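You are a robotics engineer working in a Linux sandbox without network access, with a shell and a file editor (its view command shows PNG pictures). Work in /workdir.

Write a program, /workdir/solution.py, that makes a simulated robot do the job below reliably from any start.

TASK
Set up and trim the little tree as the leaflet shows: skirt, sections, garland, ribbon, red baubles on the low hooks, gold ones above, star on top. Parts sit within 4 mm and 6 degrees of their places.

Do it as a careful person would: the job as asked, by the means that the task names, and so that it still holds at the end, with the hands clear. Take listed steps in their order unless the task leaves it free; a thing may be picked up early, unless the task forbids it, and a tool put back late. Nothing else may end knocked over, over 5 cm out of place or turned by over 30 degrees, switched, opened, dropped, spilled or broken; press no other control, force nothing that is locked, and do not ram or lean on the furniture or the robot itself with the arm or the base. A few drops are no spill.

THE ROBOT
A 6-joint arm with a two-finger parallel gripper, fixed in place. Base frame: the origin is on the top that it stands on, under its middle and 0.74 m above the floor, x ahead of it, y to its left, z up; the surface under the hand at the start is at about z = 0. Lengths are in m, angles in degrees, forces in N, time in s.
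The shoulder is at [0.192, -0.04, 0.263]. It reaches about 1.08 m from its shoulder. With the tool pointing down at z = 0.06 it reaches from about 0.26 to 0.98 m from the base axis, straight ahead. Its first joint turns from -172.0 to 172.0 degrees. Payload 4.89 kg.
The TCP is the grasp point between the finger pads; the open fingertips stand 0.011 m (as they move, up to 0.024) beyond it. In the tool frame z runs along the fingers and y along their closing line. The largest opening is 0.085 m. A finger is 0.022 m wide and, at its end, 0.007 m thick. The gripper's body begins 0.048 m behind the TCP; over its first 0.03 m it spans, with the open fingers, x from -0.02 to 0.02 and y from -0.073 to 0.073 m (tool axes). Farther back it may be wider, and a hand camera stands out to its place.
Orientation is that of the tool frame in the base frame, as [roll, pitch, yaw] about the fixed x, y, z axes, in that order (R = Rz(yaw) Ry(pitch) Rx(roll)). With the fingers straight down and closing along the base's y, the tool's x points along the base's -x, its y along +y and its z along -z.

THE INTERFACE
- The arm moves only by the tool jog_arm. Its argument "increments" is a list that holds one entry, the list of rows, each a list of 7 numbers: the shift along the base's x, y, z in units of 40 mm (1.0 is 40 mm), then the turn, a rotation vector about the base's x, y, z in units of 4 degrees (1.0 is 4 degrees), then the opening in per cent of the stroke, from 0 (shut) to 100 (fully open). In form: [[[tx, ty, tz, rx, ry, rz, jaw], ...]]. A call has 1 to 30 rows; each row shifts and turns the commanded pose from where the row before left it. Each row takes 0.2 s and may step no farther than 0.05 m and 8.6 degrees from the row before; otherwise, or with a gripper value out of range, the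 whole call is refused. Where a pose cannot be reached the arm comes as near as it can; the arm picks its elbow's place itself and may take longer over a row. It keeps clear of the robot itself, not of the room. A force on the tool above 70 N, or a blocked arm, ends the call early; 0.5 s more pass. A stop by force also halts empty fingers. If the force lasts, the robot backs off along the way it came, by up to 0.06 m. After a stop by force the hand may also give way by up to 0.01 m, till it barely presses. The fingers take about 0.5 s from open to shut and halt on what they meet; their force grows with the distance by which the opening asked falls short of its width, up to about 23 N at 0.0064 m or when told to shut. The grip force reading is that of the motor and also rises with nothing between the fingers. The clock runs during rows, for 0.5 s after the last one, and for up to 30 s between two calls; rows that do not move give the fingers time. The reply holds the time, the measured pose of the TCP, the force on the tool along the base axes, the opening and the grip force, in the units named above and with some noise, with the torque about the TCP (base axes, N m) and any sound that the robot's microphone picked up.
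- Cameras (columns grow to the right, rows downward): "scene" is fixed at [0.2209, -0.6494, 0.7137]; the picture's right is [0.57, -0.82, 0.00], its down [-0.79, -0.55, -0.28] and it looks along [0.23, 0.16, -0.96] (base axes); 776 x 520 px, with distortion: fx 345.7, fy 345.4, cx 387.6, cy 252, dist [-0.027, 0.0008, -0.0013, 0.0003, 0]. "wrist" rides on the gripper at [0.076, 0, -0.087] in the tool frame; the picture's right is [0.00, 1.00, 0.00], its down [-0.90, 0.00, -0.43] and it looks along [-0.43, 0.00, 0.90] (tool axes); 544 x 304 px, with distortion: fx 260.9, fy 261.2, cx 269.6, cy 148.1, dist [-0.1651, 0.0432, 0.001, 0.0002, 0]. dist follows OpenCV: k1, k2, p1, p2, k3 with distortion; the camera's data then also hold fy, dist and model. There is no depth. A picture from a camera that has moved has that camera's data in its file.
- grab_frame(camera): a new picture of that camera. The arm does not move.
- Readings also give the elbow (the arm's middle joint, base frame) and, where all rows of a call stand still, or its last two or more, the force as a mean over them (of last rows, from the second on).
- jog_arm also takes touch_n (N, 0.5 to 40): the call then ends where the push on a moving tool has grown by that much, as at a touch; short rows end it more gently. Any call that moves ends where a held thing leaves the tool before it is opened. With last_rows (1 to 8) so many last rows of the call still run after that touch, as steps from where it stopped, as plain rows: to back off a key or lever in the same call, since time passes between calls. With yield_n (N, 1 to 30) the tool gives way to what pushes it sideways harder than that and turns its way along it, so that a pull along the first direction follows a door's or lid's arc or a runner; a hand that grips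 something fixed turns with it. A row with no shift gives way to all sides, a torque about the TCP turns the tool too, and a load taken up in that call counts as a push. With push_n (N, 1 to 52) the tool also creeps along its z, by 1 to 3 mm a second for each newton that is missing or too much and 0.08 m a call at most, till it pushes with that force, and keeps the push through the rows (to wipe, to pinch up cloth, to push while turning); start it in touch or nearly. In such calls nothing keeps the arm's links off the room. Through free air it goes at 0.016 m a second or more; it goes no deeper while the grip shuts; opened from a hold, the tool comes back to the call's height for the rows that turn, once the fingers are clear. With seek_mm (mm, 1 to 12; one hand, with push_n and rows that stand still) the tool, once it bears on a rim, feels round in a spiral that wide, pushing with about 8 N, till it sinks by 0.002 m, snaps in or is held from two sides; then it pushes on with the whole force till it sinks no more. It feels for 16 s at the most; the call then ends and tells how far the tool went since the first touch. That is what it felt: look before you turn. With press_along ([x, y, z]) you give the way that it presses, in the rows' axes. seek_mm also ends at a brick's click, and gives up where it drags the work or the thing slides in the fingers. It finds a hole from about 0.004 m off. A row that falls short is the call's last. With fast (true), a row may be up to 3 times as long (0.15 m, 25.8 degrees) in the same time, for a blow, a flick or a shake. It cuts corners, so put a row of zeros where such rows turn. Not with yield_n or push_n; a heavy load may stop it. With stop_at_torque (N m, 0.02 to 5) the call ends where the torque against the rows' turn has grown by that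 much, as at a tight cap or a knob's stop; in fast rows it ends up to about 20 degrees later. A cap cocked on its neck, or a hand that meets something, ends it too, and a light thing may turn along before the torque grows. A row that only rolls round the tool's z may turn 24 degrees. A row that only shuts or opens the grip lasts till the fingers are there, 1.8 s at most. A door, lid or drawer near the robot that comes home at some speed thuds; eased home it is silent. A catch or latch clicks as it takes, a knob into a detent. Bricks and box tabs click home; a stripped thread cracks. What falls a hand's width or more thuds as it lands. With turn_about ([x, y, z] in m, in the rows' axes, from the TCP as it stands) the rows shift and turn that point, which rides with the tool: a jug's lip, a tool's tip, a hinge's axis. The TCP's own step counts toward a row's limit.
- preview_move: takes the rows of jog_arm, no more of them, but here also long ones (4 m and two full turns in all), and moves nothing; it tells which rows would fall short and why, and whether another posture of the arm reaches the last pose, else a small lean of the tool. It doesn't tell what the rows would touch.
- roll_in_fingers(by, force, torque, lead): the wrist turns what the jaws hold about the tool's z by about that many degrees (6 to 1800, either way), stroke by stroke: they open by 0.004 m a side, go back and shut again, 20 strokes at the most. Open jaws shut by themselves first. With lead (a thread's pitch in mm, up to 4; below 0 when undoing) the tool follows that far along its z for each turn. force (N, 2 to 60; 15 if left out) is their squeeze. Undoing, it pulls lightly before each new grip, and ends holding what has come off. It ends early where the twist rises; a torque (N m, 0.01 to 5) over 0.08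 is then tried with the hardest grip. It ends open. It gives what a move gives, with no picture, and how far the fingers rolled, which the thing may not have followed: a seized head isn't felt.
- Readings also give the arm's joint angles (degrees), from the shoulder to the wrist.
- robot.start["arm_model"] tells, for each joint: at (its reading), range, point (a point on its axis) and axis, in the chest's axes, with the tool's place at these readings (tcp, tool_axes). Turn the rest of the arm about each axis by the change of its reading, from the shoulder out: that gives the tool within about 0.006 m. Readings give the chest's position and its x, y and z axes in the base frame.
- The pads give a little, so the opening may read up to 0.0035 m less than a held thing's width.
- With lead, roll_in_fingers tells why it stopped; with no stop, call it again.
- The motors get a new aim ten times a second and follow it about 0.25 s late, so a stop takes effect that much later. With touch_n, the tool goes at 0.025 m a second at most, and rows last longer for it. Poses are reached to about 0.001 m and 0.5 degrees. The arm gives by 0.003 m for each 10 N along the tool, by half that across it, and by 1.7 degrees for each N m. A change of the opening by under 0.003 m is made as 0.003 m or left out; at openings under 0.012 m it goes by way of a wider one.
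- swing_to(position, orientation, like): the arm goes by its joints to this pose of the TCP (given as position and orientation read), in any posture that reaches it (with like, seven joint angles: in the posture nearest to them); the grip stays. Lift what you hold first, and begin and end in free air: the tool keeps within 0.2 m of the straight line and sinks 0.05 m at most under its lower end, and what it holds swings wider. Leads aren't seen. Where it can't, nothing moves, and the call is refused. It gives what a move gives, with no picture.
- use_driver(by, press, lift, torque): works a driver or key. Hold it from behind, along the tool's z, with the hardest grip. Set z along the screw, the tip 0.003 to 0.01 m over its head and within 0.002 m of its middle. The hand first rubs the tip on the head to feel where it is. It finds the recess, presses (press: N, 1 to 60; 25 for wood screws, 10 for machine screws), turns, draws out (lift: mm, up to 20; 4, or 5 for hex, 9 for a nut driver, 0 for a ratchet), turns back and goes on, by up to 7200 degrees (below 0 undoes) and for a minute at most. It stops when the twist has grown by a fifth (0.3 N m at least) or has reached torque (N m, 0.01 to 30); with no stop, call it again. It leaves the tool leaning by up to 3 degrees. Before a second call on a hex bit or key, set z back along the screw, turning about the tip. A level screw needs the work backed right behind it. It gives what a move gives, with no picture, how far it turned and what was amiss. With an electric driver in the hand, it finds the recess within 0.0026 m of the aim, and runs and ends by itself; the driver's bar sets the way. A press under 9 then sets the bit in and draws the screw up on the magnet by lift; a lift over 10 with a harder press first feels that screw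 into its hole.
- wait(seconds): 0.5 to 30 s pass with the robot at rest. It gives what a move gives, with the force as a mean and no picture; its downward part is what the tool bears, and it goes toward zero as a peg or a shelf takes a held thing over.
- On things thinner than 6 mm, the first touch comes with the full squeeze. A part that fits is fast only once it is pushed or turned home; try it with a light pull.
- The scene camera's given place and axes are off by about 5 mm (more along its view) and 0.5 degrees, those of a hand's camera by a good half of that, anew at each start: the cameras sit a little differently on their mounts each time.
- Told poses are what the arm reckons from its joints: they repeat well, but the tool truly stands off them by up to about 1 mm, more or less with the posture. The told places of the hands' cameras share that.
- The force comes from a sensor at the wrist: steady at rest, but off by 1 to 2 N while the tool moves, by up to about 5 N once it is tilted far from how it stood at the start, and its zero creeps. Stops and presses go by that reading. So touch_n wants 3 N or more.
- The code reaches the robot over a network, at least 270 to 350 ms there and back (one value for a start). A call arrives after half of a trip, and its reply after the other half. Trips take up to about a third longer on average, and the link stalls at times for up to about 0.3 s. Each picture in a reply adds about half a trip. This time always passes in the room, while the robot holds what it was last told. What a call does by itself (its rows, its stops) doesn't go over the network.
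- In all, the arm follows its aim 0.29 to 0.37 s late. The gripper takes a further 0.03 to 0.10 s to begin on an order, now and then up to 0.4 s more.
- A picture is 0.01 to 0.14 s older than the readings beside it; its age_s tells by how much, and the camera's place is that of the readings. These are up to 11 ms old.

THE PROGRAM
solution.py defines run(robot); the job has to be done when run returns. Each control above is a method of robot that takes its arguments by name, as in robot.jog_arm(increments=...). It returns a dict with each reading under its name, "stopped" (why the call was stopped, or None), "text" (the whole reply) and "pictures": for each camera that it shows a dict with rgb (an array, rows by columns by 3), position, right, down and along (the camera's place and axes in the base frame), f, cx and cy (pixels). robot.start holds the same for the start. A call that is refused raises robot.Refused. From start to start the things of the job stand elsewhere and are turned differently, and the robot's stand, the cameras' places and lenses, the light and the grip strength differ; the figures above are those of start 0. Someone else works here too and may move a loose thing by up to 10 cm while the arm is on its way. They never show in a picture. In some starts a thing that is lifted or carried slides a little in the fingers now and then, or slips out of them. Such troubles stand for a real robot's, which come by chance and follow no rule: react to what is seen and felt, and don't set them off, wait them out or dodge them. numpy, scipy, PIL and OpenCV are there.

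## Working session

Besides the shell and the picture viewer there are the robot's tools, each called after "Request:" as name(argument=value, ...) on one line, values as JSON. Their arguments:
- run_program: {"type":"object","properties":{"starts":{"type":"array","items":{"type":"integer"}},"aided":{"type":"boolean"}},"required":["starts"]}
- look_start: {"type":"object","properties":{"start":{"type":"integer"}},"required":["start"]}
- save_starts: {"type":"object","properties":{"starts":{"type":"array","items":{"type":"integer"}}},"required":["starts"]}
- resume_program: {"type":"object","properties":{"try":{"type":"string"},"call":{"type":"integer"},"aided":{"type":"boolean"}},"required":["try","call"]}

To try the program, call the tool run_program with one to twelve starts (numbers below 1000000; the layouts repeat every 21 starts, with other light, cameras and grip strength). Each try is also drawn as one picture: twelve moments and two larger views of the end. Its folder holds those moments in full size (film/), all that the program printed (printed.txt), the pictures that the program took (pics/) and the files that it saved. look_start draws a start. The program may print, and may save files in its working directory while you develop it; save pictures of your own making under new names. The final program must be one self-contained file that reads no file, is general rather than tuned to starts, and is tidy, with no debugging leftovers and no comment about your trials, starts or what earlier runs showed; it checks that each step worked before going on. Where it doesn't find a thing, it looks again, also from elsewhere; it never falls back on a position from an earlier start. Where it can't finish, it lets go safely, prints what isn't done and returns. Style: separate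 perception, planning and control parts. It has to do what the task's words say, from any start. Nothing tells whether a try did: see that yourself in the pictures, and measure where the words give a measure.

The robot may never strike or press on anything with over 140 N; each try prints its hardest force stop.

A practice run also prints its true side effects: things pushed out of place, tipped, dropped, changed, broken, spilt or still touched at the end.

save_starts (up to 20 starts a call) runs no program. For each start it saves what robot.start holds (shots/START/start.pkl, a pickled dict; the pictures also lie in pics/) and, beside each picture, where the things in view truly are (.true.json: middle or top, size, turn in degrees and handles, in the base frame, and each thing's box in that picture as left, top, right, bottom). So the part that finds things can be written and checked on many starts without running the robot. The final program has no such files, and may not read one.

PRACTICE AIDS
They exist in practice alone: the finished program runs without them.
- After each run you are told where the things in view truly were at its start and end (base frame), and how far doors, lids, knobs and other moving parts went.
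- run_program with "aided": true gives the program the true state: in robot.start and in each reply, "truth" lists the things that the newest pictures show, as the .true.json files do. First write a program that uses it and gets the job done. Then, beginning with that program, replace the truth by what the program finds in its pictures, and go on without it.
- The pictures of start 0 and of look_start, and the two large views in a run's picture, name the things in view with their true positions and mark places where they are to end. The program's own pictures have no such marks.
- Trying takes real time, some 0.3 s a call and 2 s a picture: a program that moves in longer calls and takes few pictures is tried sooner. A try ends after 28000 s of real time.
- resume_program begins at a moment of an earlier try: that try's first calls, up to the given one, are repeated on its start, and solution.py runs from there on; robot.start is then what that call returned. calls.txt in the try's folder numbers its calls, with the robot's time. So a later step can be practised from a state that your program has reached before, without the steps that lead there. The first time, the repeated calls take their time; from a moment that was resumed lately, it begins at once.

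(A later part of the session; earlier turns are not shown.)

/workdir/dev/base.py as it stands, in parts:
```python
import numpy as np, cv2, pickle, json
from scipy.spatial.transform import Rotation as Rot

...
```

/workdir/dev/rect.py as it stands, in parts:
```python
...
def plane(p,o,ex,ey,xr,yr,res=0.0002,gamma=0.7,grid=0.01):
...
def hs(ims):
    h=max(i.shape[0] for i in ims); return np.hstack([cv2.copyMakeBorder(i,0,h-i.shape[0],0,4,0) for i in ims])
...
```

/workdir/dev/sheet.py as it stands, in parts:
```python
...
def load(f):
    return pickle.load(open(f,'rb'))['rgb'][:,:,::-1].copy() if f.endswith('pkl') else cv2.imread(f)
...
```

View /workdir/view/a.png

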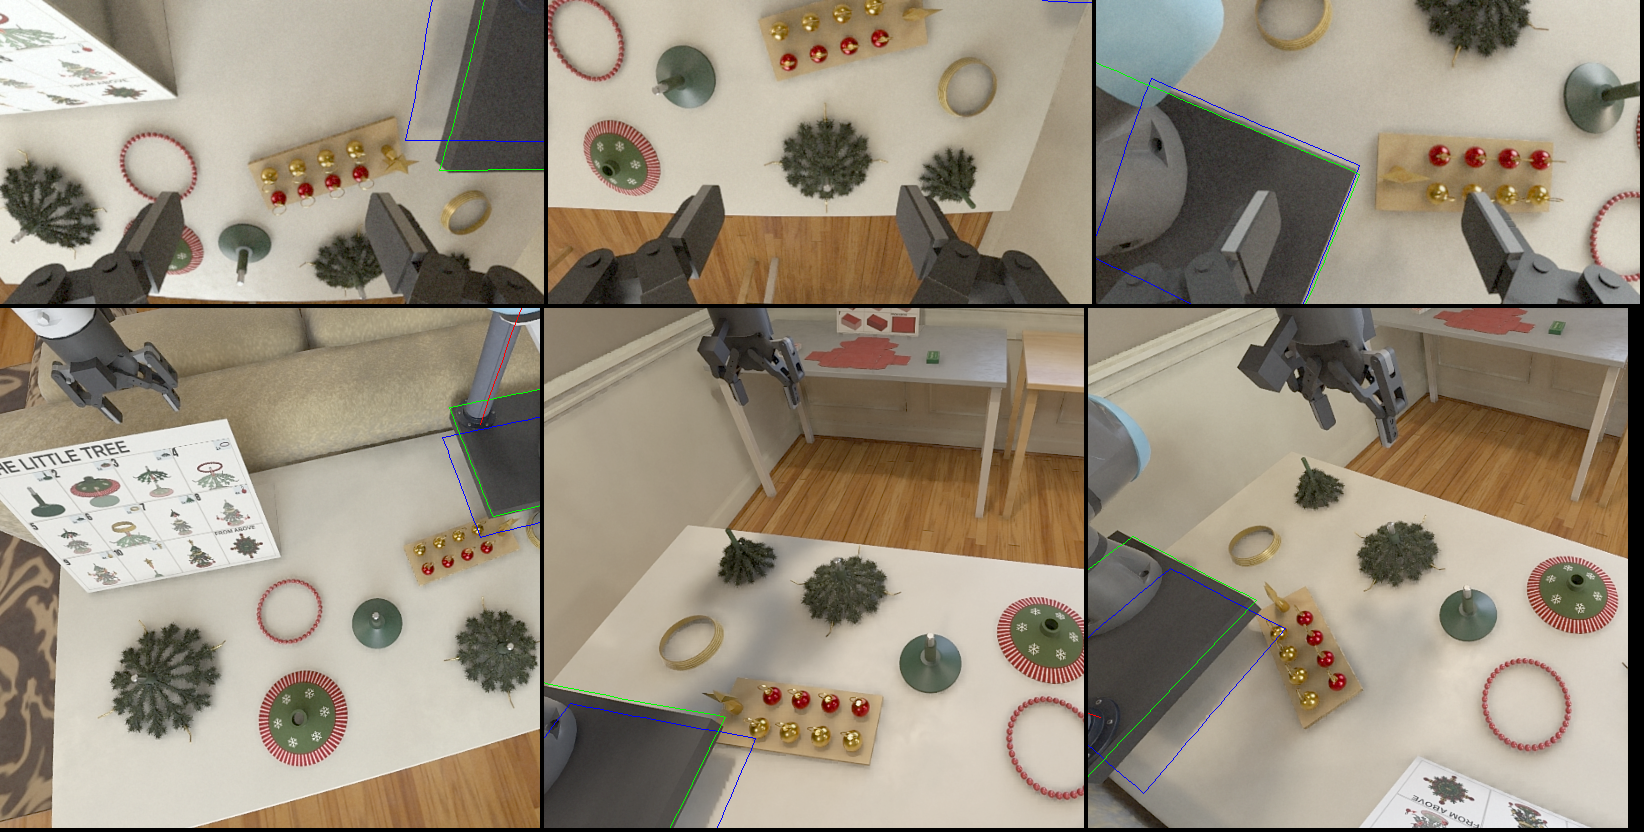

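```bash
cd /workdir; mkdir -p src; cat > src/00_head.py <<'EOF'
"""Sets up and trims the little tree in the leaflet's order.

The file has four parts: the geometry of the robot and the kit, perception (wrist camera),
planning (reach and clearance) and control (the arm and the steps of the job).
Lengths are in metres and angles in degrees, in the base frame unless stated otherwise.
"""
from dataclasses import dataclass, field, replace

import cv2
import numpy as np
from scipy import ndimage, optimize
from scipy.spatial.transform import Rotation

EOF
cat > src/10_geom.py <<'EOF'

# ======================================================================================
# Geometry
# ======================================================================================

UP = np.array([0.0, 0.0, 1.0])


def heading(angle):
    """Level unit vector(s) at this angle from the x axis."""
    a = np.radians(angle)
    return np.stack([np.cos(a), np.sin(a), np.zeros_like(a)], -1)


def bearing(v):
    return float(np.degrees(np.arctan2(v[1], v[0])))


def wrap(angle, period=360.0):
    return (angle + period / 2) % period - period / 2


def unit(v):
    return v / np.linalg.norm(v, axis=-1, keepdims=True)


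def spin(angle):
    """Rotation about the vertical."""
    return np.column_stack([heading(angle), heading(angle + 90), UP])


def turn(vector):
    """Rotation given as a vector in degrees."""
    return Rotation.from_rotvec(vector, degrees=True).as_matrix()


@dataclass(frozen=True)
class Frame:
    """A rigid placement. A part's frame has its origin at its foot and z along its axis."""
    p: np.ndarray
    R: np.ndarray = field(default_factory=lambda: np.eye(3))

    def __call__(self, points):
        return np.asarray(points, float) @ self.R.T + self.p

    def __matmul__(self, other):
        return Frame(self(other.p), self.R @ other.R)

    def inverse(self):
        return Frame(-self.R.T @ self.p, self.R.T)

    def shifted(self, by):
        return Frame(self.p + by, self.R)

    def raised(self, by):
        return self.shifted(by * UP)

    def backed(self, by):
        return self.shifted(-by * self.R[:, 2])

    @property
    def yaw(self):
        return bearing(self.R[:, 0])

    @property
    def tilt(self):
        return float(np.degrees(np.arccos(np.clip(self.R[2, 2], -1, 1))))


def upright(p, yaw=0.0):
    return Frame(np.array(p, float), spin(yaw))


def hand_pose(p, yaw, lean=0.0):
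    """The hand with its camera towards yaw; it leans to the camera's side if lean > 0."""
    c, s = np.cos(np.radians(lean)), np.sin(np.radians(lean))
    return Frame(np.array(p, float), spin(yaw) @ np.array([[c, 0, -s], [0, -1, 0], [-s, 0, -c]]))


def yaw_and_lean(pose):
    yaw = bearing(pose.R[:, 1]) + 90
    return yaw, float(np.degrees(np.arctan2(-pose.R[:, 2] @ heading(yaw), -pose.R[2, 2])))


# --- The robot ---

SHOULDER = np.array([0.06, 0.0, 0.263])          # on the first joint's axis
UPPER_ARM, FOREARM, WRIST_OFFSET, WRIST_LINK, TOOL_LENGTH = 0.425, 0.392, 0.134, 0.1, 0.242
JOINT_LOW = np.array([-150.0, -90.0, 14.0, -60.0, 22.0, -171.0])
JOINT_HIGH = np.array([60.0, 105.0, 160.0, 265.0, 158.0, 171.0])
STROKE = 0.085
CAMERA_AT = np.array([0.076, 0.0, -0.087])       # in the tool frame
CAMERA_LOOKS = np.array([-0.43, 0.0, 0.903])
CAMERA_SLANT = 25.5


def fingertip(gap):
    """How far the fingertips stand beyond the TCP at this opening."""
    return float(np.sqrt(0.057 ** 2 - (gap / 2 - 0.0052) ** 2) - 0.0327)


# --- The kit ---

@dataclass(frozen=True)
class Kind:
    """outline: strokes (r0, z0, r1, z1, half thickness) revolved about the part's axis."""
    outline: tuple
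    height: float
    radius: float
    shoulder: float = 0.0      # height at which the next part rests
    hook: float = 0.0          # radius of the hooks' notches


KINDS = {
    "stand": Kind(((0.048, 0.004, 0.015, 0.018, 0.004), (0, 0.02, 0, 0.06, 0.0095),
                   (0, 0.06, 0, 0.088, 0.0063)), 0.094, 0.052, 0.069),
    "skirt": Kind(((0.082, 0.002, 0.018, 0.024, 0.003), (0.014, 0.026, 0.014, 0.041, 0.003)), 0.044, 0.085),
    "large": Kind(((0.012, 0.045, 0.104, 0.008, 0.007), (0, 0.005, 0, 0.064, 0.0097),
                   (0, 0.06, 0, 0.092, 0.0063)), 0.098, 0.11, 0.073, 0.124),
    "garland": Kind(((0.065, 0.005, 0.065, 0.005, 0.005),), 0.010, 0.070),
    "middle": Kind(((0.012, 0.039, 0.079, 0.008, 0.007), (0, 0.005, 0, 0.058, 0.0097),
                    (0, 0.06, 0, 0.086, 0.0063)), 0.092, 0.085, 0.067, 0.099),
    "ribbon": Kind(((0.049, 0.001, 0.045, 0.017, 0.0015),), 0.018, 0.050),
    "small": Kind(((0.008, 0.05, 0.052, 0.008, 0.007), (0, 0.005, 0, 0.099, 0.005)), 0.104, 0.058, 0.084),
    "bauble": Kind(((0, 0.014, 0, 0.014, 0.014),), 0.056, 0.014),
    "star": Kind(((0, 0.009, 0, 0.025, 0.009), (0, 0.03, 0, 0.072, 0.006)), 0.078, 0.029),
}
HOOK_NOTCH_Z, HOOK_TIP_OUT, HOOK_TIP_Z = 0.003, 0.012, 0.014
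BALL_RADIUS, LOOP_Z, LOOP_RADIUS = 0.014, 0.0445, 0.011
TRAY_HALF = np.array([0.12, 0.05, 0.005])
TRAY_SEATS = [np.array([x, y, 0.006]) for y in (-0.023, 0.023) for x in (-0.092, -0.046, 0.0, 0.046)]
TRAY_STAR = np.array([0.096, 0.0, 0.010])
LEAFLET_WIDTH, LEAFLET_HEIGHT, LEAFLET_LEAN = 0.42, 0.297, 30.0


@dataclass
class Part:
    name: str
    kind: str
    frame: Frame = None
    fitted: bool = False

    @property
    def shape(self):
        return KINDS[self.kind]

EOF
cat > src/30_plan.py <<'EOF'

# ======================================================================================
# Planning
# ======================================================================================

def solve_arm(p, R):
    """Joint angles and link points for many hand poses; NaN where a pose is out of reach."""
    z = R[:, :, 2]
    wrist = p - TOOL_LENGTH * z
    w = wrist - SHOULDER
    with np.errstate(invalid="ignore"):
        q1 = np.arctan2(w[:, 1], w[:, 0]) - np.arcsin(WRIST_OFFSET / np.hypot(w[:, 0], w[:, 1]))
        out, side = heading(np.degrees(q1)), heading(np.degrees(q1) + 90)
        q5 = np.arccos(np.sum(z * side, 1))
        slope = np.arctan2(np.sum(z * out, 1), z[:, 2]) % (2 * np.pi) - np.pi / 2
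        link = np.sin(slope)[:, None] * out + np.cos(slope)[:, None] * UP
        reach, rise = np.sum((w - WRIST_LINK * link) * out, 1), (w - WRIST_LINK * link)[:, 2]
        q3 = np.arccos((reach ** 2 + rise ** 2 - UPPER_ARM ** 2 - FOREARM ** 2) / (2 * UPPER_ARM * FOREARM))
    q2 = np.arctan2(reach, rise) - np.arctan2(FOREARM * np.sin(q3), UPPER_ARM + FOREARM * np.cos(q3))
    q6 = np.arctan2(np.sum(np.cross(-link, R[:, :, 0]) * z, 1), np.sum(-link * R[:, :, 0], 1))
    angles = np.degrees(np.stack([q1, q2, q3, q2 + q3 - slope + np.pi / 2, q5, q6], 1))
    elbow = SHOULDER + UPPER_ARM * (np.sin(q2)[:, None] * out + np.cos(q2)[:, None] * UP)
    return angles, (wrist, link, side, elbow)


def arm_spheres(wrist, link, side, elbow):
    """Spheres (poses, spheres, 4) round the wrist links, and round the forearm and upper arm."""
    def chain(a, b, r0, r1, n):
        t = np.linspace(0, 1, n)[None, :, None]
        return np.concatenate([a[:, None] * (1 - t) + b[:, None] * t,
                               np.broadcast_to(r0 + (r1 - r0) * t, (len(a), n, 1))], 2)
    knee = wrist - WRIST_LINK * link
    near = [chain(wrist, knee - 0.02 * link, 0.044, 0.044, 4), chain(knee, knee - 0.15 * side, 0.044, 0.044, 5)]
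    far = [chain(knee - 0.127 * side, elbow, 0.042, 0.052, 11),
           chain(elbow + 0.14 * side, SHOULDER + 0.14 * side, 0.062, 0.066, 9)]
    return np.concatenate(near, 1), np.concatenate(far, 1)


def hand_spheres(gap):
    """Spheres in the tool frame round the fingers, and round the rest of the hand."""
    g, tip = gap / 2, fingertip(gap)
    fingers, body = [], []
    for s in (-1, 1):
        for x in (-1, 1):
            fingers += [(0.007 * x, s * (g + 0.004), tip - 0.004 - 0.009 * k, 0.004) for k in range(4)]
            fingers += [(0.005 * x, s * (g + 0.009), tip - back, 0.005) for back in (0.012, 0.022, 0.032)]
            fingers += [(0.011 * x, s * (g + 0.008), tip - 0.046, 0.0085),
                        (0.005 * x, s * (g + 0.024), tip - 0.048, 0.008)]
        joint, driver = np.array([g + 0.024, tip - 0.048]), np.array([0.061, -0.072 - 0.25 * g])
        for t in (0.33, 0.67, 1.0):
            y, z = joint + t * (driver - joint)
            body.append((0, s * y, z, 0.012))
        body += [(0, s * 0.018, -0.07, 0.022), (0, s * 0.018, -0.09, 0.025),
                 (-0.042, s * 0.008, -0.094, 0.016), (-0.042, s * 0.008, -0.11, 0.016)]
    body += [(0, 0, -z, 0.04) for z in np.arange(0.13, 0.28, 0.028)]
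    body += [(0.082, 0, -0.099, 0.021), (0.055, 0, -0.115, 0.014)]
    return np.array(fingers), np.array(body)


def part_spheres(kind):
    """Spheres in a part's own frame that cover it while it is carried."""
    shape, spheres = KINDS[kind], []
    for r0, z0, r1, z1, thick in shape.outline:
        for t in (0.0, 0.5, 1.0):
            r, z = r0 + t * (r1 - r0), z0 + t * (z1 - z0)
            spheres += [(*(r * heading(a) + z * UP), thick) for a in np.linspace(0, 360, 1 + int(r * 200), False)]
    return np.array(spheres + part_extras(kind))


def part_extras(kind):
    """Spheres round those features of a part that are not round about its axis."""
    shape = KINDS[kind]
    if shape.hook:
        wire = ((shape.hook - 0.008, 0.006), (shape.hook, HOOK_NOTCH_Z), (shape.hook + 0.009, 0.011))
        return [(*(r * heading(a) + z * UP), 0.004) for a in (0, 90, 180, 270) for r, z in wire]
    if kind == "bauble":
        return [(LOOP_RADIUS * np.cos(a), 0, LOOP_Z + LOOP_RADIUS * np.sin(a), 0.002) for a in np.arange(8) * np.pi / 4]
    if kind == "star":
        return [(r * np.sin(a), 0, 0.048 + r * np.cos(a), thick)
                for a in np.arange(5) * 2 * np.pi / 5 for r, thick in ((0.028, 0.002), (0.017, 0.005))]
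    return []


class Obstacles:
    """Distances from points to the table, the robot's stand, the leaflet, the tray and the parts."""

    def __init__(self, parts, tray=None, leaflet=None):
        self.boxes = [(upright([0.01, -0.061, 0.087]), np.array([0.14, 0.161, 0.013]))]
        if tray is not None:
            self.boxes.append((tray.raised(TRAY_HALF[2]), TRAY_HALF))
        if leaflet is not None:
            sheet = leaflet @ Frame(np.zeros(3), turn([0, -LEAFLET_LEAN, 0])) @ upright([-0.02, 0, LEAFLET_HEIGHT / 2])
            self.boxes.append((sheet, np.array([0.025, LEAFLET_WIDTH / 2 + 0.005, LEAFLET_HEIGHT / 2 + 0.005])))
        self.solids = [(upright([-0.075, -0.17, 0]), np.array([[0, 0.1, 0, 1.2, 0.045]]))]
        self.spheres = []
        for part in parts:
            if part.frame is not None:
                self.solids.append((part.frame, np.array(part.shape.outline)))
                self.spheres += [(*part.frame(s[:3]), s[3]) for s in part_extras(part.kind)]
        self.spheres = np.array(self.spheres).reshape(-1, 4)

    def distance(self, points):
        best = points[:, 2].copy()
        for frame, half in self.boxes:
            d = np.abs((points - frame.p) @ frame.R) - half
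            best = np.minimum(best, np.linalg.norm(np.maximum(d, 0), axis=1) + np.minimum(d.max(1), 0))
        for frame, strokes in self.solids:
            local = (points - frame.p) @ frame.R
            r, z = np.hypot(local[:, 0], local[:, 1]), local[:, 2]
            for r0, z0, r1, z1, thick in strokes:
                dr, dz = r1 - r0, z1 - z0
                t = np.clip(((r - r0) * dr + (z - z0) * dz) / (dr * dr + dz * dz + 1e-12), 0, 1)
                best = np.minimum(best, np.hypot(r - r0 - t * dr, z - z0 - t * dz) - thick)
        if len(self.spheres):
            best = np.minimum(best, (pair_distances(points, self.spheres[:, :3]) - self.spheres[:, 3]).min(1))
        return best

    def clearance(self, spheres):
        """Least distance for each pose, given spheres as (poses, spheres, 4)."""
        return (self.distance(spheres[..., :3].reshape(-1, 3)).reshape(spheres.shape[:2]) - spheres[..., 3]).min(1)


def pair_distances(a, b):
    squares = np.sum(a * a, -1)[..., :, None] + np.sum(b * b, -1)[..., None, :] - 2 * a @ np.swapaxes(b, -1, -2)
    return np.sqrt(np.maximum(squares, 0))


def placed_spheres(spheres, p, R):
    centres = np.einsum("nij,kj->nki", R, spheres[:, :3]) + p[:, None]
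    return np.concatenate([centres, np.broadcast_to(spheres[:, 3:], (len(p), len(spheres), 1))], 2)


def clearances(poses, gap, obstacles, load=None, fingers=True):
    """For each hand pose the least distance of robot and load from everything; -1 if out of reach."""
    p, R = np.array([f.p for f in poses]), np.array([f.R for f in poses])
    angles, links = solve_arm(p, R)
    good = np.all((angles > JOINT_LOW) & (angles < JOINT_HIGH), 1)
    result = np.full(len(poses), -1.0)
    if not good.any():
        return result
    p, R = p[good], R[good]
    near, far = arm_spheres(*(link[good] for link in links))
    tips, body = hand_spheres(gap)
    carried = [body] + ([tips] if fingers else []) + ([load] if load is not None else [])
    hand = placed_spheres(np.vstack(carried), p, R)
    column = np.broadcast_to([[*SHOULDER[:2], z, 0.075] for z in (0.12, 0.17, 0.22, 0.28)], (len(p), 4, 4))
    own = np.concatenate([far, column], 1)
    to_self = pair_distances(hand[..., :3], own[..., :3]) - hand[..., 3:] - own[:, None, :, 3]
    arm_margin = 0.01
    result[good] = np.minimum.reduce([obstacles.clearance(hand),
                                      obstacles.clearance(np.concatenate([near, far], 1)) - arm_margin,
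                                      to_self.min((1, 2)) - arm_margin])
    return result


def straight(a, b, step=0.01, angle=3.0):
    """Poses along the straight way from a (left out) to b."""
    spin_by = Rotation.from_matrix(b.R @ a.R.T).as_rotvec(degrees=True)
    n = int(np.ceil(max(np.linalg.norm(b.p - a.p) / step, np.linalg.norm(spin_by) / angle, 1)))
    t = np.arange(1, n + 1)[:, None] / n
    return [Frame(p, R @ a.R) for p, R in zip(a.p + t * (b.p - a.p), turn(t * spin_by))]


def polar(pose):
    """A hand pose as radius, azimuth, height, yaw from the azimuth, and lean."""
    yaw, lean = yaw_and_lean(pose)
    wrist = pose.p - TOOL_LENGTH * pose.R[:, 2] - SHOULDER
    forbidden = bearing(wrist) - np.degrees(np.arcsin(min(1, WRIST_OFFSET / np.hypot(*wrist[:2]))))
    azimuth = bearing(pose.p - SHOULDER)
    return np.array([np.hypot(*(pose.p - SHOULDER)[:2]), azimuth, pose.p[2],
                     (yaw - forbidden) % 360 + forbidden - azimuth, lean])


def polar_way(nodes):
    poses = []
    for a, b in zip(nodes, nodes[1:]):
        d = np.abs(b - a)
        length = np.linalg.norm([d[0], np.radians(d[1]) * max(a[0], b[0]), d[2]])
        n = int(np.ceil(max(length / 0.02, (d[1] + d[3]) / 6, d[4] / 5)))
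        for k in range(1, n + 1):
            radius, azimuth, z, yaw, lean = a + (b - a) * k / n
            poses.append(hand_pose(SHOULDER * [1, 1, 0] + radius * heading(azimuth) + z * UP, azimuth + yaw, lean))
    return poses


def plan_way(start, goal, gap, obstacles, load=None):
    """A clear way for the hand, going over things where it must; None if there is none."""
    a, b = polar(start), polar(goal)
    ends = clearances([start, goal], gap, obstacles, load)
    best, best_room = None, -0.001
    heights = [None] + [z for z in np.arange(0.10, 0.56, 0.05) if z > min(a[2], b[2])]
    for radius in (None, 0.55, 0.7, 0.42):
        for height in heights:
            nodes = [a.copy() for _ in range(3)] + [b.copy() for _ in range(3)]
            for k in range(1, 5):
                if height is not None:
                    nodes[k][2] = max(nodes[k][2], height)
                if radius is not None and k in (2, 3):
                    nodes[k][0] = radius
            way = polar_way(nodes)[:-1] + [goal]
            angles, _ = solve_arm(np.array([f.p for f in [start] + way]), np.array([f.R for f in [start] + way]))
            if not np.all(np.abs(np.diff(angles, axis=0)) < 25):
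                continue
            room = clearances(way, gap, obstacles, load)
            from_ends = [np.array([np.linalg.norm(f.p - end.p) for f in way]) for end in (start, goal)]
            wanted = np.minimum.reduce([np.full(len(way), 0.03)] +
                                       [max(end, -0.01) - 0.003 + 0.12 * d for end, d in zip(ends, from_ends)])
            if np.all(room >= wanted):
                return way
            worst = np.min(np.where(room >= wanted, 1.0, room - 0.003))
            if worst > best_room:
                best, best_room = way, worst
    return best

EOF
cat > src/40_arm.py <<'EOF'

# ======================================================================================
# Control
# ======================================================================================

class Failure(Exception):
    """A step did not work as planned."""


class Arm:
    """Turns ways and grips into the robot's calls and keeps its newest readings."""

    def __init__(self, robot):
        self.robot = robot
        self.reading = robot.start
        self.opening = min(self.gap, STROKE)

    @property
    def pose(self):
        R = Rotation.from_euler("xyz", self.reading["orientation"], degrees=True).as_matrix()
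        return Frame(np.array(self.reading["position"], float), R)

    @property
    def gap(self):
        return float(self.reading["finger_gap"])

    @property
    def force(self):
        return np.array(self.reading["wrist_force"], float)

    def jog(self, poses, **options):
        """One row for each pose. Tells whether all rows ran."""
        rows, last = [], self.pose
        for pose in poses:
            spin_by = Rotation.from_matrix(pose.R @ last.R.T).as_rotvec(degrees=True)
            rows.append([float(v) for v in (*((pose.p - last.p) / 0.04), *(spin_by / 4), 100 * self.opening / STROKE)])
            last = pose
        for first in range(0, len(rows), 30):
            self.reading = self.robot.jog_arm(increments=[rows[first:first + 30]], **options)
            if self.reading["stopped"]:
                return False
        return True

    def follow(self, way, step=0.04, angle=7.5):
        """Runs along a way, starting and stopping smoothly."""
        poses = [self.pose] + list(way)
        turns = Rotation.from_matrix([f.R for f in poses])
        points = np.array([f.p for f in poses])
        cost = np.maximum(np.linalg.norm(np.diff(points, axis=0), axis=1) / step,
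                          np.degrees((turns[1:] * turns[:-1].inv()).magnitude()) / angle) + 1e-6
        marks = np.concatenate([[0], np.cumsum(cost)])
        n = int(np.ceil(marks[-1] + 2))
        pace = np.minimum(np.minimum(np.arange(1, n + 1), np.arange(n, 0, -1)) / 3, 1)
        at = np.minimum(np.cumsum(pace) / pace.sum(), 1) * marks[-1]
        rows = [Frame(np.array([np.interp(s, marks, points[:, k]) for k in range(3)]), R)
                for s, R in zip(at, Slerp(marks, turns)(at).as_matrix())]
        return self.jog(rows + rows[-1:])

    def move(self, pose, step=0.02):
        return self.follow([pose], step, 5.0)

    def feel(self, pose, force, step=0.0015):
        """Creeps straight to a pose. Tells whether it met something on the way."""
        way = straight(self.pose, pose, step)
        return not self.jog(way, touch_n=force)

    def grip(self, opening):
        self.opening = float(np.clip(opening, 0, STROKE))
        self.jog([self.pose])

    def rest(self):
        """The force on the tool at rest."""
        self.reading = self.robot.wait(seconds=0.5)
        return self.force

    def picture(self, camera="wrist"):
        return self.robot.grab_frame(camera=camera)["pictures"][camera]

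EOF
sed -i 's/import Rotation$/import Rotation, Slerp/' src/00_head.py
cat > dev/lib.py <<'EOF'
import glob
_src=''.join(open(f).read() for f in sorted(glob.glob('/workdir/src/*.py')))
exec(compile(_src,'/workdir/dev/_all.py','exec'))
open('/workdir/dev/_all.py','w').write(_src)
np.set_printoptions(precision=4,suppress=True,linewidth=200)
import json,pickle
def truth_parts(T):
    P={}; n={'red':0,'gold':0}
    for t in T:
        nm=t['name']
        if 'holder' in nm: continue
        k=[k for k in ('stand','skirt','large','middle','small','garland','ribbon','star','red','gold') if k in nm.split()][0]
        c=np.array(t['centre']); kind=k
        z={'large':0.0465,'middle':0.0435,'small':0.0495,'garland':0.005}.get(k,t['size'][2]/2)
        if k in n: n[k]+=1; k=k+str(n[k]); kind='bauble'
        P[k]=Part(k,kind,upright(c-z*UP,t['yaw']))
    return P
def layout(i):
    T=json.load(open(f'/workdir/shots/{i}/pics/000_scene.true.json'))['things']
    P=truth_parts(T); s=P['star'].frame
    tray=upright(s.p-s.R@TRAY_STAR,s.yaw)
    P={k:v for k,v in P.items() if v.kind!='bauble'}
    for j,seat in enumerate(TRAY_SEATS):
        nm=('red' if j<4 else 'gold')+str(j%4+1); P[nm]=Part(nm,'bauble',tray@upright(seat))
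    return P,tray
EOF
python3 - <<'EOF'
import sys; sys.path.insert(0,'dev')
from lib import *
import time
for i in range(20):
    T=json.load(open(f'/workdir/shots/{i}/pics/000_scene.true.json'))['things']
    P,tray=layout(i); Q=truth_parts(T)
    print(i,[ (k[0],*map(int,np.round(1000*tray.inverse()(v.frame.p))[:2]),int(v.frame.yaw-tray.yaw)) for k,v in Q.items() if v.kind=='bauble']) if i<4 else 0
print(fingertip(0.085),fingertip(0.034),fingertip(0.01))
P,tray=layout(0)
ob=Obstacles(P.values(),tray,upright([0.1,-0.78,0]))
t=time.time(); w=plan_way(hand_pose([0.0637,-0.445,0.289],180),hand_pose([0.3,-0.86,0.14],105,30),0.085,ob); print(len(w),time.time()-t)
EOF
```

```text
0 [('r', -92, -23, 0), ('r', -46, -23, 0), ('r', 0, -24, 0), ('r', 46, -23, 0), ('g', -93, 23, 0), ('g', -46, 23, 0), ('g', 0, 23, 0), ('g', 46, 23, 0)]
1 [('r', -91, -23, 0), ('r', -46, -23, 0), ('r', 0, -23, 0), ('r', 46, -23, 0), ('g', -92, 23, 0), ('g', -46, 23, 0), ('g', 0, 23, 0), ('g', 46, 23, 0)]
2 [('r', -92, -22, 0), ('r', -46, -22, 0), ('r', 0, -23, 0), ('r', 46, -23, 0), ('g', -91, 24, 0), ('g', -45, 24, 0), ('g', 1, 23, 0), ('g', 47, 23, 0)]
3 [('r', -92, -22, 0), ('r', -46, -22, 0), ('r', 0, -22, 0), ('r', 46, -23, 0), ('g', -91, 24, 0), ('g', -46, 23, 0), ('g', 1, 23, 0), ('g', 46, 24, 0)]
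0.010401160077195139 0.02306522213709903 0.02429964912172706Traceback (most recent call last):
  File "<stdin>", line 11, in <module>
TypeError: object of type 'NoneType' has no len()
```

```bash
cd /workdir; python3 - <<'EOF'
import sys; sys.path.insert(0,'dev')
from lib import *
P,tray=layout(0)
ob=Obstacles(P.values(),tray,upright([0.1,-0.78,0]))
a,b=hand_pose([0.0637,-0.445,0.289],180),hand_pose([0.3,-0.86,0.14],105,30)
print(solve_arm(np.array([a.p,b.p]),np.array([a.R,b.R]))[0]); print(clearances([a,b],0.085,ob)); print(polar(a),polar(b), yaw_and_lean(b))
print(polar_way([polar(a),polar(b)])[-1],b)
EOF
```

```text
[[-107.0481   -4.7873  118.1611  113.3738   90.     -107.0481]
 [ -84.3117   54.0211   68.8237  152.5168   85.3595   -8.0819]]
[-0.0148  0.0508]
[  0.445  -89.5236   0.289  269.5236   0.    ] [  0.8929 -74.4072   0.14   179.4072  30.    ] (105.0, 29.999999999999996)
Frame(p=array([ 0.3 , -0.86,  0.14]), R=array([[-0.2241,  0.9659,  0.1294],
       [ 0.8365,  0.2588, -0.483 ],
       [-0.5   ,  0.    , -0.866 ]])) Frame(p=array([ 0.3 , -0.86,  0.14]), R=array([[-0.2241,  0.9659,  0.1294],
       [ 0.8365,  0.2588, -0.483 ],
       [-0.5   ,  0.    , -0.866 ]]))
```

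```bash
cd /workdir; python3 - <<'EOF'
import sys; sys.path.insert(0,'dev')
from rect import *
P=[pickle.load(open(f'shots/{i}/start.pkl','rb'))['pictures'] for i in range(20)]
X,Y=[1,0,0],[0,1,0]
ims=[plane(P[i]['scene'],[0,0,0.1],X,Y,(-0.2,0.2),(-0.3,0.15),res=0.001,grid=0.05,gamma=0.5) for i in (2,8,13,17)]
cv2.imwrite('view/a.png',hs(ims))
EOF
```

```text
(no output)
```

View /workdir/view/a.png

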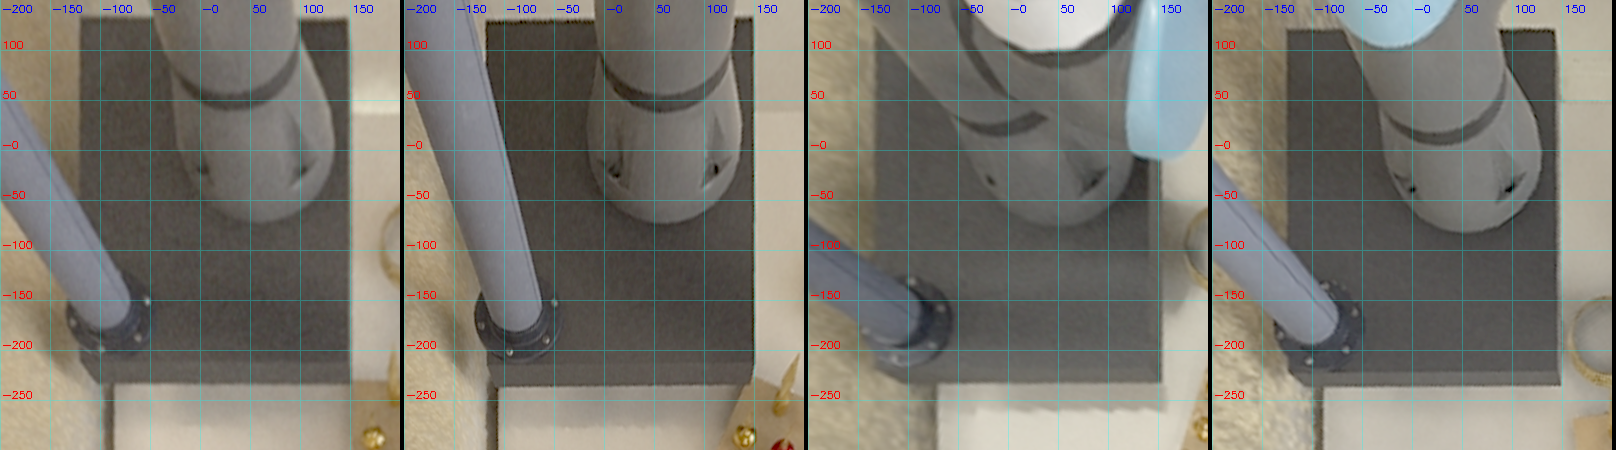

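```bash
cd /workdir; python3 - <<'EOF'
import re
s=open('src/30_plan.py').read()
s=s.replace("(upright([0.01, -0.061, 0.087]), np.array([0.14, 0.161, 0.013]))","(upright([0.015, -0.04, 0.083]), np.array([0.135, 0.17, 0.017]))")
s=s.replace("upright([-0.075, -0.17, 0]), np.array([[0, 0.1, 0, 1.2, 0.045]])","upright([-0.09, -0.168, 0]), np.array([[0, 0.1, 0, 1.2, 0.026]])")
s=s.replace('''azimuth, height, yaw from the azimuth, and lean."""
    yaw, lean = yaw_and_lean(pose)''','''azimuth, height, yaw from the azimuth, lean and roll."""
    yaw, lean, roll = hand_angles(pose)''')
s=s.replace("forbidden - azimuth, lean])","forbidden - azimuth, lean, roll])")
s=s.replace("d[4] / 5)))","d[4] / 5, d[5] / 5)))").replace("radius, azimuth, z, yaw, lean = a","radius, azimuth, z, yaw, lean, roll = a")
s=s.replace("""            poses.append(hand_pose(SHOULDER * [1, 1, 0] + radius * heading(azimuth) + z * UP, azimuth + yaw, lean))""",
"""            p = SHOULDER * [1, 1, 0] + radius * heading(azimuth) + z * UP
            poses.append(hand_pose(p, azimuth + yaw, lean, roll))""")
open('src/30_plan.py','w').write(s)
s=open('src/10_geom.py').read()
a=s.index('def hand_pose'); b=s.index('# --- The robot')
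s=s[:a]+'''def hand_pose(p, yaw, lean=0.0, roll=0.0):
    """The hand with its camera towards yaw. It leans to the camera's side if lean > 0; roll is about its x."""
    c, s = np.cos(np.radians(lean)), np.sin(np.radians(lean))
    cr, sr = np.cos(np.radians(roll)), np.sin(np.radians(roll))
    leaning = np.array([[c, 0, -s], [0, -1, 0], [-s, 0, -c]])
    return Frame(np.array(p, float), spin(yaw) @ leaning @ np.array([[1, 0, 0], [0, cr, -sr], [0, sr, cr]]))


def hand_angles(pose):
    """Yaw, lean and roll as hand_pose takes them."""
    lean = float(np.degrees(np.arcsin(np.clip(-pose.R[2, 0], -1, 1))))
    rest = hand_pose(pose.p, pose.yaw, lean).R.T @ pose.R
    return pose.yaw, lean, float(np.degrees(np.arctan2(rest[2, 1], rest[1, 1])))


'''+s[b:]
open('src/10_geom.py','w').write(s)
EOF
cat > dev/a1.py <<'EOF'
import pickle
np.set_printoptions(precision=4,suppress=True,linewidth=220)
def pinch(point, yaw, lean, width, depth, roll=0.0):
    f = hand_pose(point, yaw, lean, roll)
    return f.backed(fingertip(width) - depth)

class Dev:
    def __init__(s, robot):
        s.arm = Arm(robot); s.n = 0
        s.parts = {}; s.T = {}
        s.leaflet = upright([0.11, -0.76, 0]); s.tray = None
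        s.update(robot.start['truth'])
    def update(s, T):
        for t in T or []:
            nm = t['name']
            if 'holder' in nm or 'leaflet' in nm: s.T[nm] = t; continue
            k = [k for k in ('stand','skirt','large','middle','small','garland','ribbon','star','red','gold') if k in nm.split()][0]
            if k in ('red', 'gold'): continue
            s.T[k] = t
            z = {'large':0.0465,'middle':0.0435,'small':0.0495,'garland':0.005}.get(k, t['size'][2]/2)
            s.parts.setdefault(k, Part(k, k)).frame = upright(np.array(t['centre']) - z * UP, t['yaw'])
        if s.tray is None and 'star' in s.parts:
            f = s.parts['star'].frame; s.tray = upright(f.p - f.R @ TRAY_STAR, f.yaw)
            for j, seat in enumerate(TRAY_SEATS):
                nm = ('red' if j < 4 else 'gold') + str(j % 4 + 1); s.parts[nm] = Part(nm, 'bauble', s.tray @ upright(seat))
    def snap(s, tag, cam='wrist'):
        r = s.arm.robot.grab_frame(camera=cam); d = dict(r['pictures'][cam]); l = s.arm.reading
        d.update(truth=r.get('truth'), tcp=l['position'], ori=l['orientation'], gap=l['finger_gap'])
        s.n += 1; pickle.dump(d, open(f'p{s.n:03d}_{tag}.pkl', 'wb')); s.last = r.get('truth'); s.update(s.last)
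    def show(s, key, near=None):
        for t in s.last or []:
            if key in t['name'].split() and (near is None or np.linalg.norm(np.array(t['centre']) - near) < 0.03):
                print('    truth', key, t['centre'], 'yaw', t['yaw'], 'tilt', t['tilt'], t['foot_top_z'], 'in hand', s.arm.pose.inverse()(t['centre']))
    def say(s, tag):
        l = s.arm.reading
        print(tag, 't', l['t'], l['position'], 'F', l['wrist_force'], 'M', l['moment'], 'gap', l['finger_gap'], l['grasp_force'], l['stopped'], {k: v for k, v in l.items() if 'sound' in k or 'heard' in k})
    def obs(s, *skip):
        return Obstacles([p for p in s.parts.values() if p.name not in skip], s.tray, s.leaflet)
    def travel(s, goal, held=None, load=None):
        way = plan_way(s.arm.pose, goal, s.arm.gap, s.obs(held), load)
        if way is None: raise Failure('no way')
        if not s.arm.follow(way): s.say('STOPPED')
        if np.linalg.norm(s.arm.pose.p - goal.p) > 0.0015: print('short', s.arm.pose.p - goal.p); s.arm.move(goal)
    def room(s, name, poses, gap, load=None):
        a = clearances(poses, gap, s.obs(name), load)
        return a

def load_of(kind, in_hand):
    sp = part_spheres(kind); sp[:, :3] = in_hand(sp[:, :3]); return sp

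def run(robot):
    d = Dev(robot); arm = d.arm; P = d.parts
    PHI = 45.0
    def pick(name, grips, opening, back=0.05, lift=0.05):
        def choose():
            G = grips(P[name].frame)
            room = np.minimum.reduce([d.room(name, [g for g, _ in G], opening), d.room(name, [g.backed(back) for g, _ in G], opening), d.room(name, [g.raised(lift) for g, _ in G], opening)])
            score = np.minimum(room, 0.02) - np.array([c for _, c in G]); k = int(np.argmax(score))
            print(name, 'grip', np.round(hand_angles(G[k][0])), 'room', room[k]); return k
        k = choose(); g = grips(P[name].frame)[k][0]
        arm.opening = opening
        d.travel(g.backed(back)); d.snap(name + '_pre')
        g = grips(P[name].frame)[k][0]; f0 = P[name].frame
        arm.move(g.backed(0.012)); arm.move(g, 0.005); d.say('at grip')
        arm.grip(0); d.say('gripped')
        in_hand = arm.pose.inverse() @ f0
        arm.move(g.raised(lift), 0.01); arm.rest(); d.say('lifted'); d.snap(name + '_held'); d.show(name.rstrip('1234'), (arm.pose @ in_hand).p + 0.02 * UP if P[name].kind == 'bauble' else None)
        print('    expected', (arm.pose @ in_hand).p)
        return in_hand
    def place_pose(name, in_hand, targets, gap, above):
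        F = [t @ in_hand.inverse() for t in targets]
        room = np.minimum(d.room(name, F, gap), d.room(name, [f.raised(above) for f in F], gap))
        turn_by = np.array([abs(wrap(f.yaw - arm.pose.yaw)) for f in F])
        k = int(np.argmax(np.minimum(room, 0.02) - 1e-5 * turn_by)); print(name, 'place', np.round(hand_angles(F[k])), room[k])
        return F[k]
    def release(name, opening, back=0.05):
        arm.grip(opening); d.say('released'); arm.move(arm.pose.backed(back), 0.01); d.snap(name + '_done'); d.show(name.rstrip('1234'), arm.pose.backed(-back).p if P[name].kind == 'bauble' else None); d.show('stand')
    def insert(name, in_hand, z, yaws, depth, opening):
        axis = P['stand'].frame.p * [1, 1, 0]
        F = place_pose(name, in_hand, [upright(axis + z * UP, y) for y in yaws], opening, depth + 0.02)
        d.travel(F.raised(depth + 0.02), name, load_of(P[name].kind, in_hand)); d.snap(name + '_over'); d.show(name); d.snap(name + '_overs', 'scene'); d.show('stand')
        arm.move(F.raised(depth + 0.003), 0.005)
        for h in np.linspace(depth, -0.002, 7):
            hit = arm.feel(F.raised(h), 5); d.say(f'down {h:.3f} {arm.pose.p[2] - F.p[2]:.4f}')
            if hit: print(arm.reading['text']); break
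        release(name, opening)
    yaws = np.arange(0, 360, 15.0)
    base = lambda f: bearing(SHOULDER - f.p)
    ih = pick('skirt', lambda f: [(pinch(f([0, 0, 0.030]), y, 0, 0.033, 0), 1e-5 * abs(wrap(y - base(f)))) for y in yaws], 0.055, lift=0.11)
    insert('skirt', ih, 0.0, yaws, 0.072, 0.05)
    ih = pick('large', lambda f: [(pinch(f([0, 0, 0.060]), base(f) + y, l, 0.019, 0), 1e-4 * l + 1e-5 * abs(y)) for y in (-20, 0, 20) for l in (20, 30, 40)], 0.045, lift=0.07)
    insert('large', ih, 0.069, PHI + np.arange(4) * 90, 0.025, 0.04)
    def ring(radius, z, leans, width):
        return lambda f: [(pinch(f(radius * heading(a) + z * UP), f.yaw + a + s, l, width, -0.011 * abs(np.tan(np.radians(l))) * 0.8), 1e-4 * abs(l) + 1e-5 * abs(wrap(f.yaw + a + s - base(f)))) for a in yaws for s in (90, -90) for l in leans]
    def lay(name, ih, z, opening):
        axis = P['stand'].frame.p * [1, 1, 0]
        F = place_pose(name, ih, [upright(axis + z * UP, y) for y in yaws], opening, 0.08)
        d.travel(F.raised(0.08), name, load_of(name, ih)); d.snap(name + '_over'); d.show(name)
        arm.move(F.raised(0.008), 0.008); d.say('low'); d.snap(name + '_low'); d.show(name)
        release(name, opening, 0.07)
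    ih = pick('garland', ring(0.065, 0.0015, [0], 0.01), 0.035, lift=0.06)
    lay('garland', ih, 0.069 + 0.032, 0.022)
    ih = pick('middle', lambda f: [(pinch(f([0, 0, 0.050]), y, 0, 0.019, 0), 1e-5 * abs(wrap(y - base(f)))) for y in yaws], 0.045, lift=0.07)
    insert('middle', ih, 0.142, PHI + np.arange(4) * 90, 0.025, 0.04)
    ih = pick('ribbon', ring(0.0465, 0.004, [-40, -30, 30, 40], 0.003), 0.025, lift=0.04)
    lay('ribbon', ih, 0.142 + 0.028, 0.014)
    ih = pick('small', lambda f: [(pinch(f([0, 0, 0.076]), y, 0, 0.01, 0), 1e-5 * abs(wrap(y - base(f)))) for y in yaws], 0.04, lift=0.07)
    insert('small', ih, 0.209, PHI + np.arange(12) * 30, 0.025, 0.035)
    d.travel(hand_pose([0.36, -0.3, 0.3], 90, 20)); d.snap('end'); d.snap('ends', 'scene')
EOF
cat > dev/mk.sh <<'EOF'
#!/bin/bash
cd /workdir; cat src/*.py "$@" > solution.py; python3 -m py_compile solution.py
EOF
chmod +x dev/mk.sh; dev/mk.sh dev/a1.py
```

```text
(no output)
```

Request:
run_program(starts=[1], aided=true)

```text
start 1: the program crashed; ended at 102 s after 52 calls; force stops 0; side effects: mini garland is still touched; picture: runs/006_start1/film.png
truly, at the start (base frame, m): little tree stand middle [0.313, -0.498, 0.047], turned 68.0 degrees; mini red bauble middle [0.255, -0.326, 0.034], turned 88.0 degrees; mini red bauble middle [0.257, -0.281, 0.034], turned 88.0 degrees; large tree section middle [0.304, -0.911, 0.047], turned 99.0 degrees; mini red bauble middle [0.259, -0.235, 0.034], turned 88.0 degrees; mini red bauble middle [0.26, -0.189, 0.034], turned 88.0 degrees; small tree section middle [0.456, -0.054, 0.05], turned 88.0 degrees; mini gold bauble middle [0.209, -0.325, 0.034], turned 88.0 degrees; mini gold bauble middle [0.211, -0.279, 0.034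], turned 88.0 degrees; wired bead garland middle [0.231, -0.659, 0.005], turned 91.0 degrees; mini gold bauble middle [0.213, -0.233, 0.034], turned 88.0 degrees; mini gold bauble middle [0.214, -0.187, 0.034], turned 88.0 degrees; middle tree section middle [0.43, -0.266, 0.044], turned 90.0 degrees; wired ribbon hoop middle [0.293, -0.023, 0.009], turned 82.0 degrees; star topper middle [0.239, -0.138, 0.049], turned 88.0 degrees; little tree skirt middle [0.408, -0.669, 0.022], turned 91.0 degrees
truly, at the end (base frame, m): mini red bauble middle [0.255, -0.326, 0.034], turned 88.0 degrees; mini red bauble middle [0.257, -0.281, 0.034], turned 88.0 degrees; large tree section middle [0.313, -0.498, 0.117], turned 135.0 degrees; mini red bauble middle [0.259, -0.235, 0.034], turned 88.0 degrees; mini red bauble middle [0.26, -0.189, 0.034], turned 88.0 degrees; small tree section middle [0.456, -0.054, 0.05], turned 88.0 degrees; mini gold bauble middle [0.209, -0.325, 0.034], turned 88.0 degrees; mini gold bauble middle [0.211, -0.279, 0.034], turned 88.0 degrees; wired bead garland middle [0.233, -0.659, 0.064], turned 92.0 degrees; mini gold bauble middle [0.213, -0.233, 0.034], turned 88.0 degrees; mini gold bauble middle [0.214, -0.187, 0.034], turned 88.0 degrees; middle tree section middle [0.43, -0.266, 0.044], turned 90.0 degrees; wired ribbon hoop middle [0.293, -0.023, 0.009], turned 82.0 degrees; star topper middle [0.239, -0.138, 0.049], turned 88.0 degrees; little tree skirt middle [0.313, -0.498, 0.023], turned 91.0 degrees; tree leaflet middle [-0.013, -0.727, 0.133], turned 89.0 degrees
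 F [4.8, 3.9, -0.6] M [0.15, -0.06, -0.04] gap 0.0189 25.6 None {}
down -0.002 0.0021 t 81.1 [0.306, -0.4934, 0.1543] F [3.5, 3.3, -2.0] M [0.09, -0.09, -0.02] gap 0.0189 25.8 stopped in row 4: the force on the tool changed by as much as was asked; the commanded pose now lies on the row's line, as far along as the tool got {}
t: 81.1
position: [0.306, -0.4934, 0.1543]
orientation: [-179.7, 19.9, 141.0]
wrist_force: [3.5, 3.3, -2.0]
moment: [0.09, -0.09, -0.02]
finger_gap: 0.0189
grasp_force: 25.8
joint angles: [-83.8, 17.0, 0.0, 125.9, 157.6, 76.3, -43.0]
elbow: [0.08, -0.123, 0.669]
joints allow a turn about the tool's z of: [210.0, -130.0]
chest position: [-0.0001, -0.0, 0.2629]
chest axes: [[1.0, 0.0, 0.0], [0.0, 1.0, 0.0], [0.0, 0.0, 1.0]]
stopped in row 4: the force on the tool changed by as much as was asked; the commanded pose now lies on the row's line, as far along as the tool got
released t 83.0 [0.3061, -0.4934, 0.1542] F [0.8, 0.5, -1.3] M [-0.12, 0.07, -0.05] gap 0.04 0.2 None {}
    truth large [0.313, -0.498, 0.117] yaw 135.0 tilt 0 [0.065, 0.168] in hand [0.0043 0.0034 0.088 ]
    truth stand [0.313, -0.498, 0.047] yaw 68.0 tilt 0 [0.0, 0.094] in hand [0.0279 0.0043 0.1539]
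garland grip [106.  -0.   0.] room 0.0028425740997678126
at grip t 95.2 [0.2936, -0.6414, 0.0262] F [0.0, 0.0, -0.1] M [-0.01, 0.04, 0.01] gap 0.0352 0.0 None {}
gripped t 96.7 [0.2936, -0.6413, 0.0262] F [0.1, 0.3, 0.1] M [-0.04, 0.05, 0.0] gap 0.0115 25.7 None {}
lifted t 100.9 [0.2937, -0.641, 0.0849] F [0.2, 0.1, -0.8] M [-0.02, 0.04, 0.0] gap 0.0115 26.3 None {}
    truth garland [0.233, -0.659, 0.064] yaw 92.0 tilt 0 [0.057, 0.071] in hand [-0.0006 -0.0634  0.0207]
    expected [ 0.2311 -0.6587  0.0587]
garland place [105.  -0.  -0.] -0.004346883846759677
Traceback (most recent call last):
  File "solution.py", line 558, in run
    lay('garland', ih, 0.069 + 0.032, 0.022)
    ~~~^^^^^^^^^^^^^^^^^^^^^^^^^^^^^^^^^^^^^
  File "solution.py", line 554, in lay
    d.travel(F.raised(0.08), name, load_of(name, ih)); d.snap(name + '_over'); d.show(name)
    ~~~~~~~~^^^^^^^^^^^^^^^^^^^^^^^^^^^^^^^^^^^^^^^^^
  File "solution.py", line 497, in travel
    if way is None: raise Failure('no way')
                    ^^^^^^^^^^^^^^^^^^^^^^^
<run_path>.Failure: no way
```

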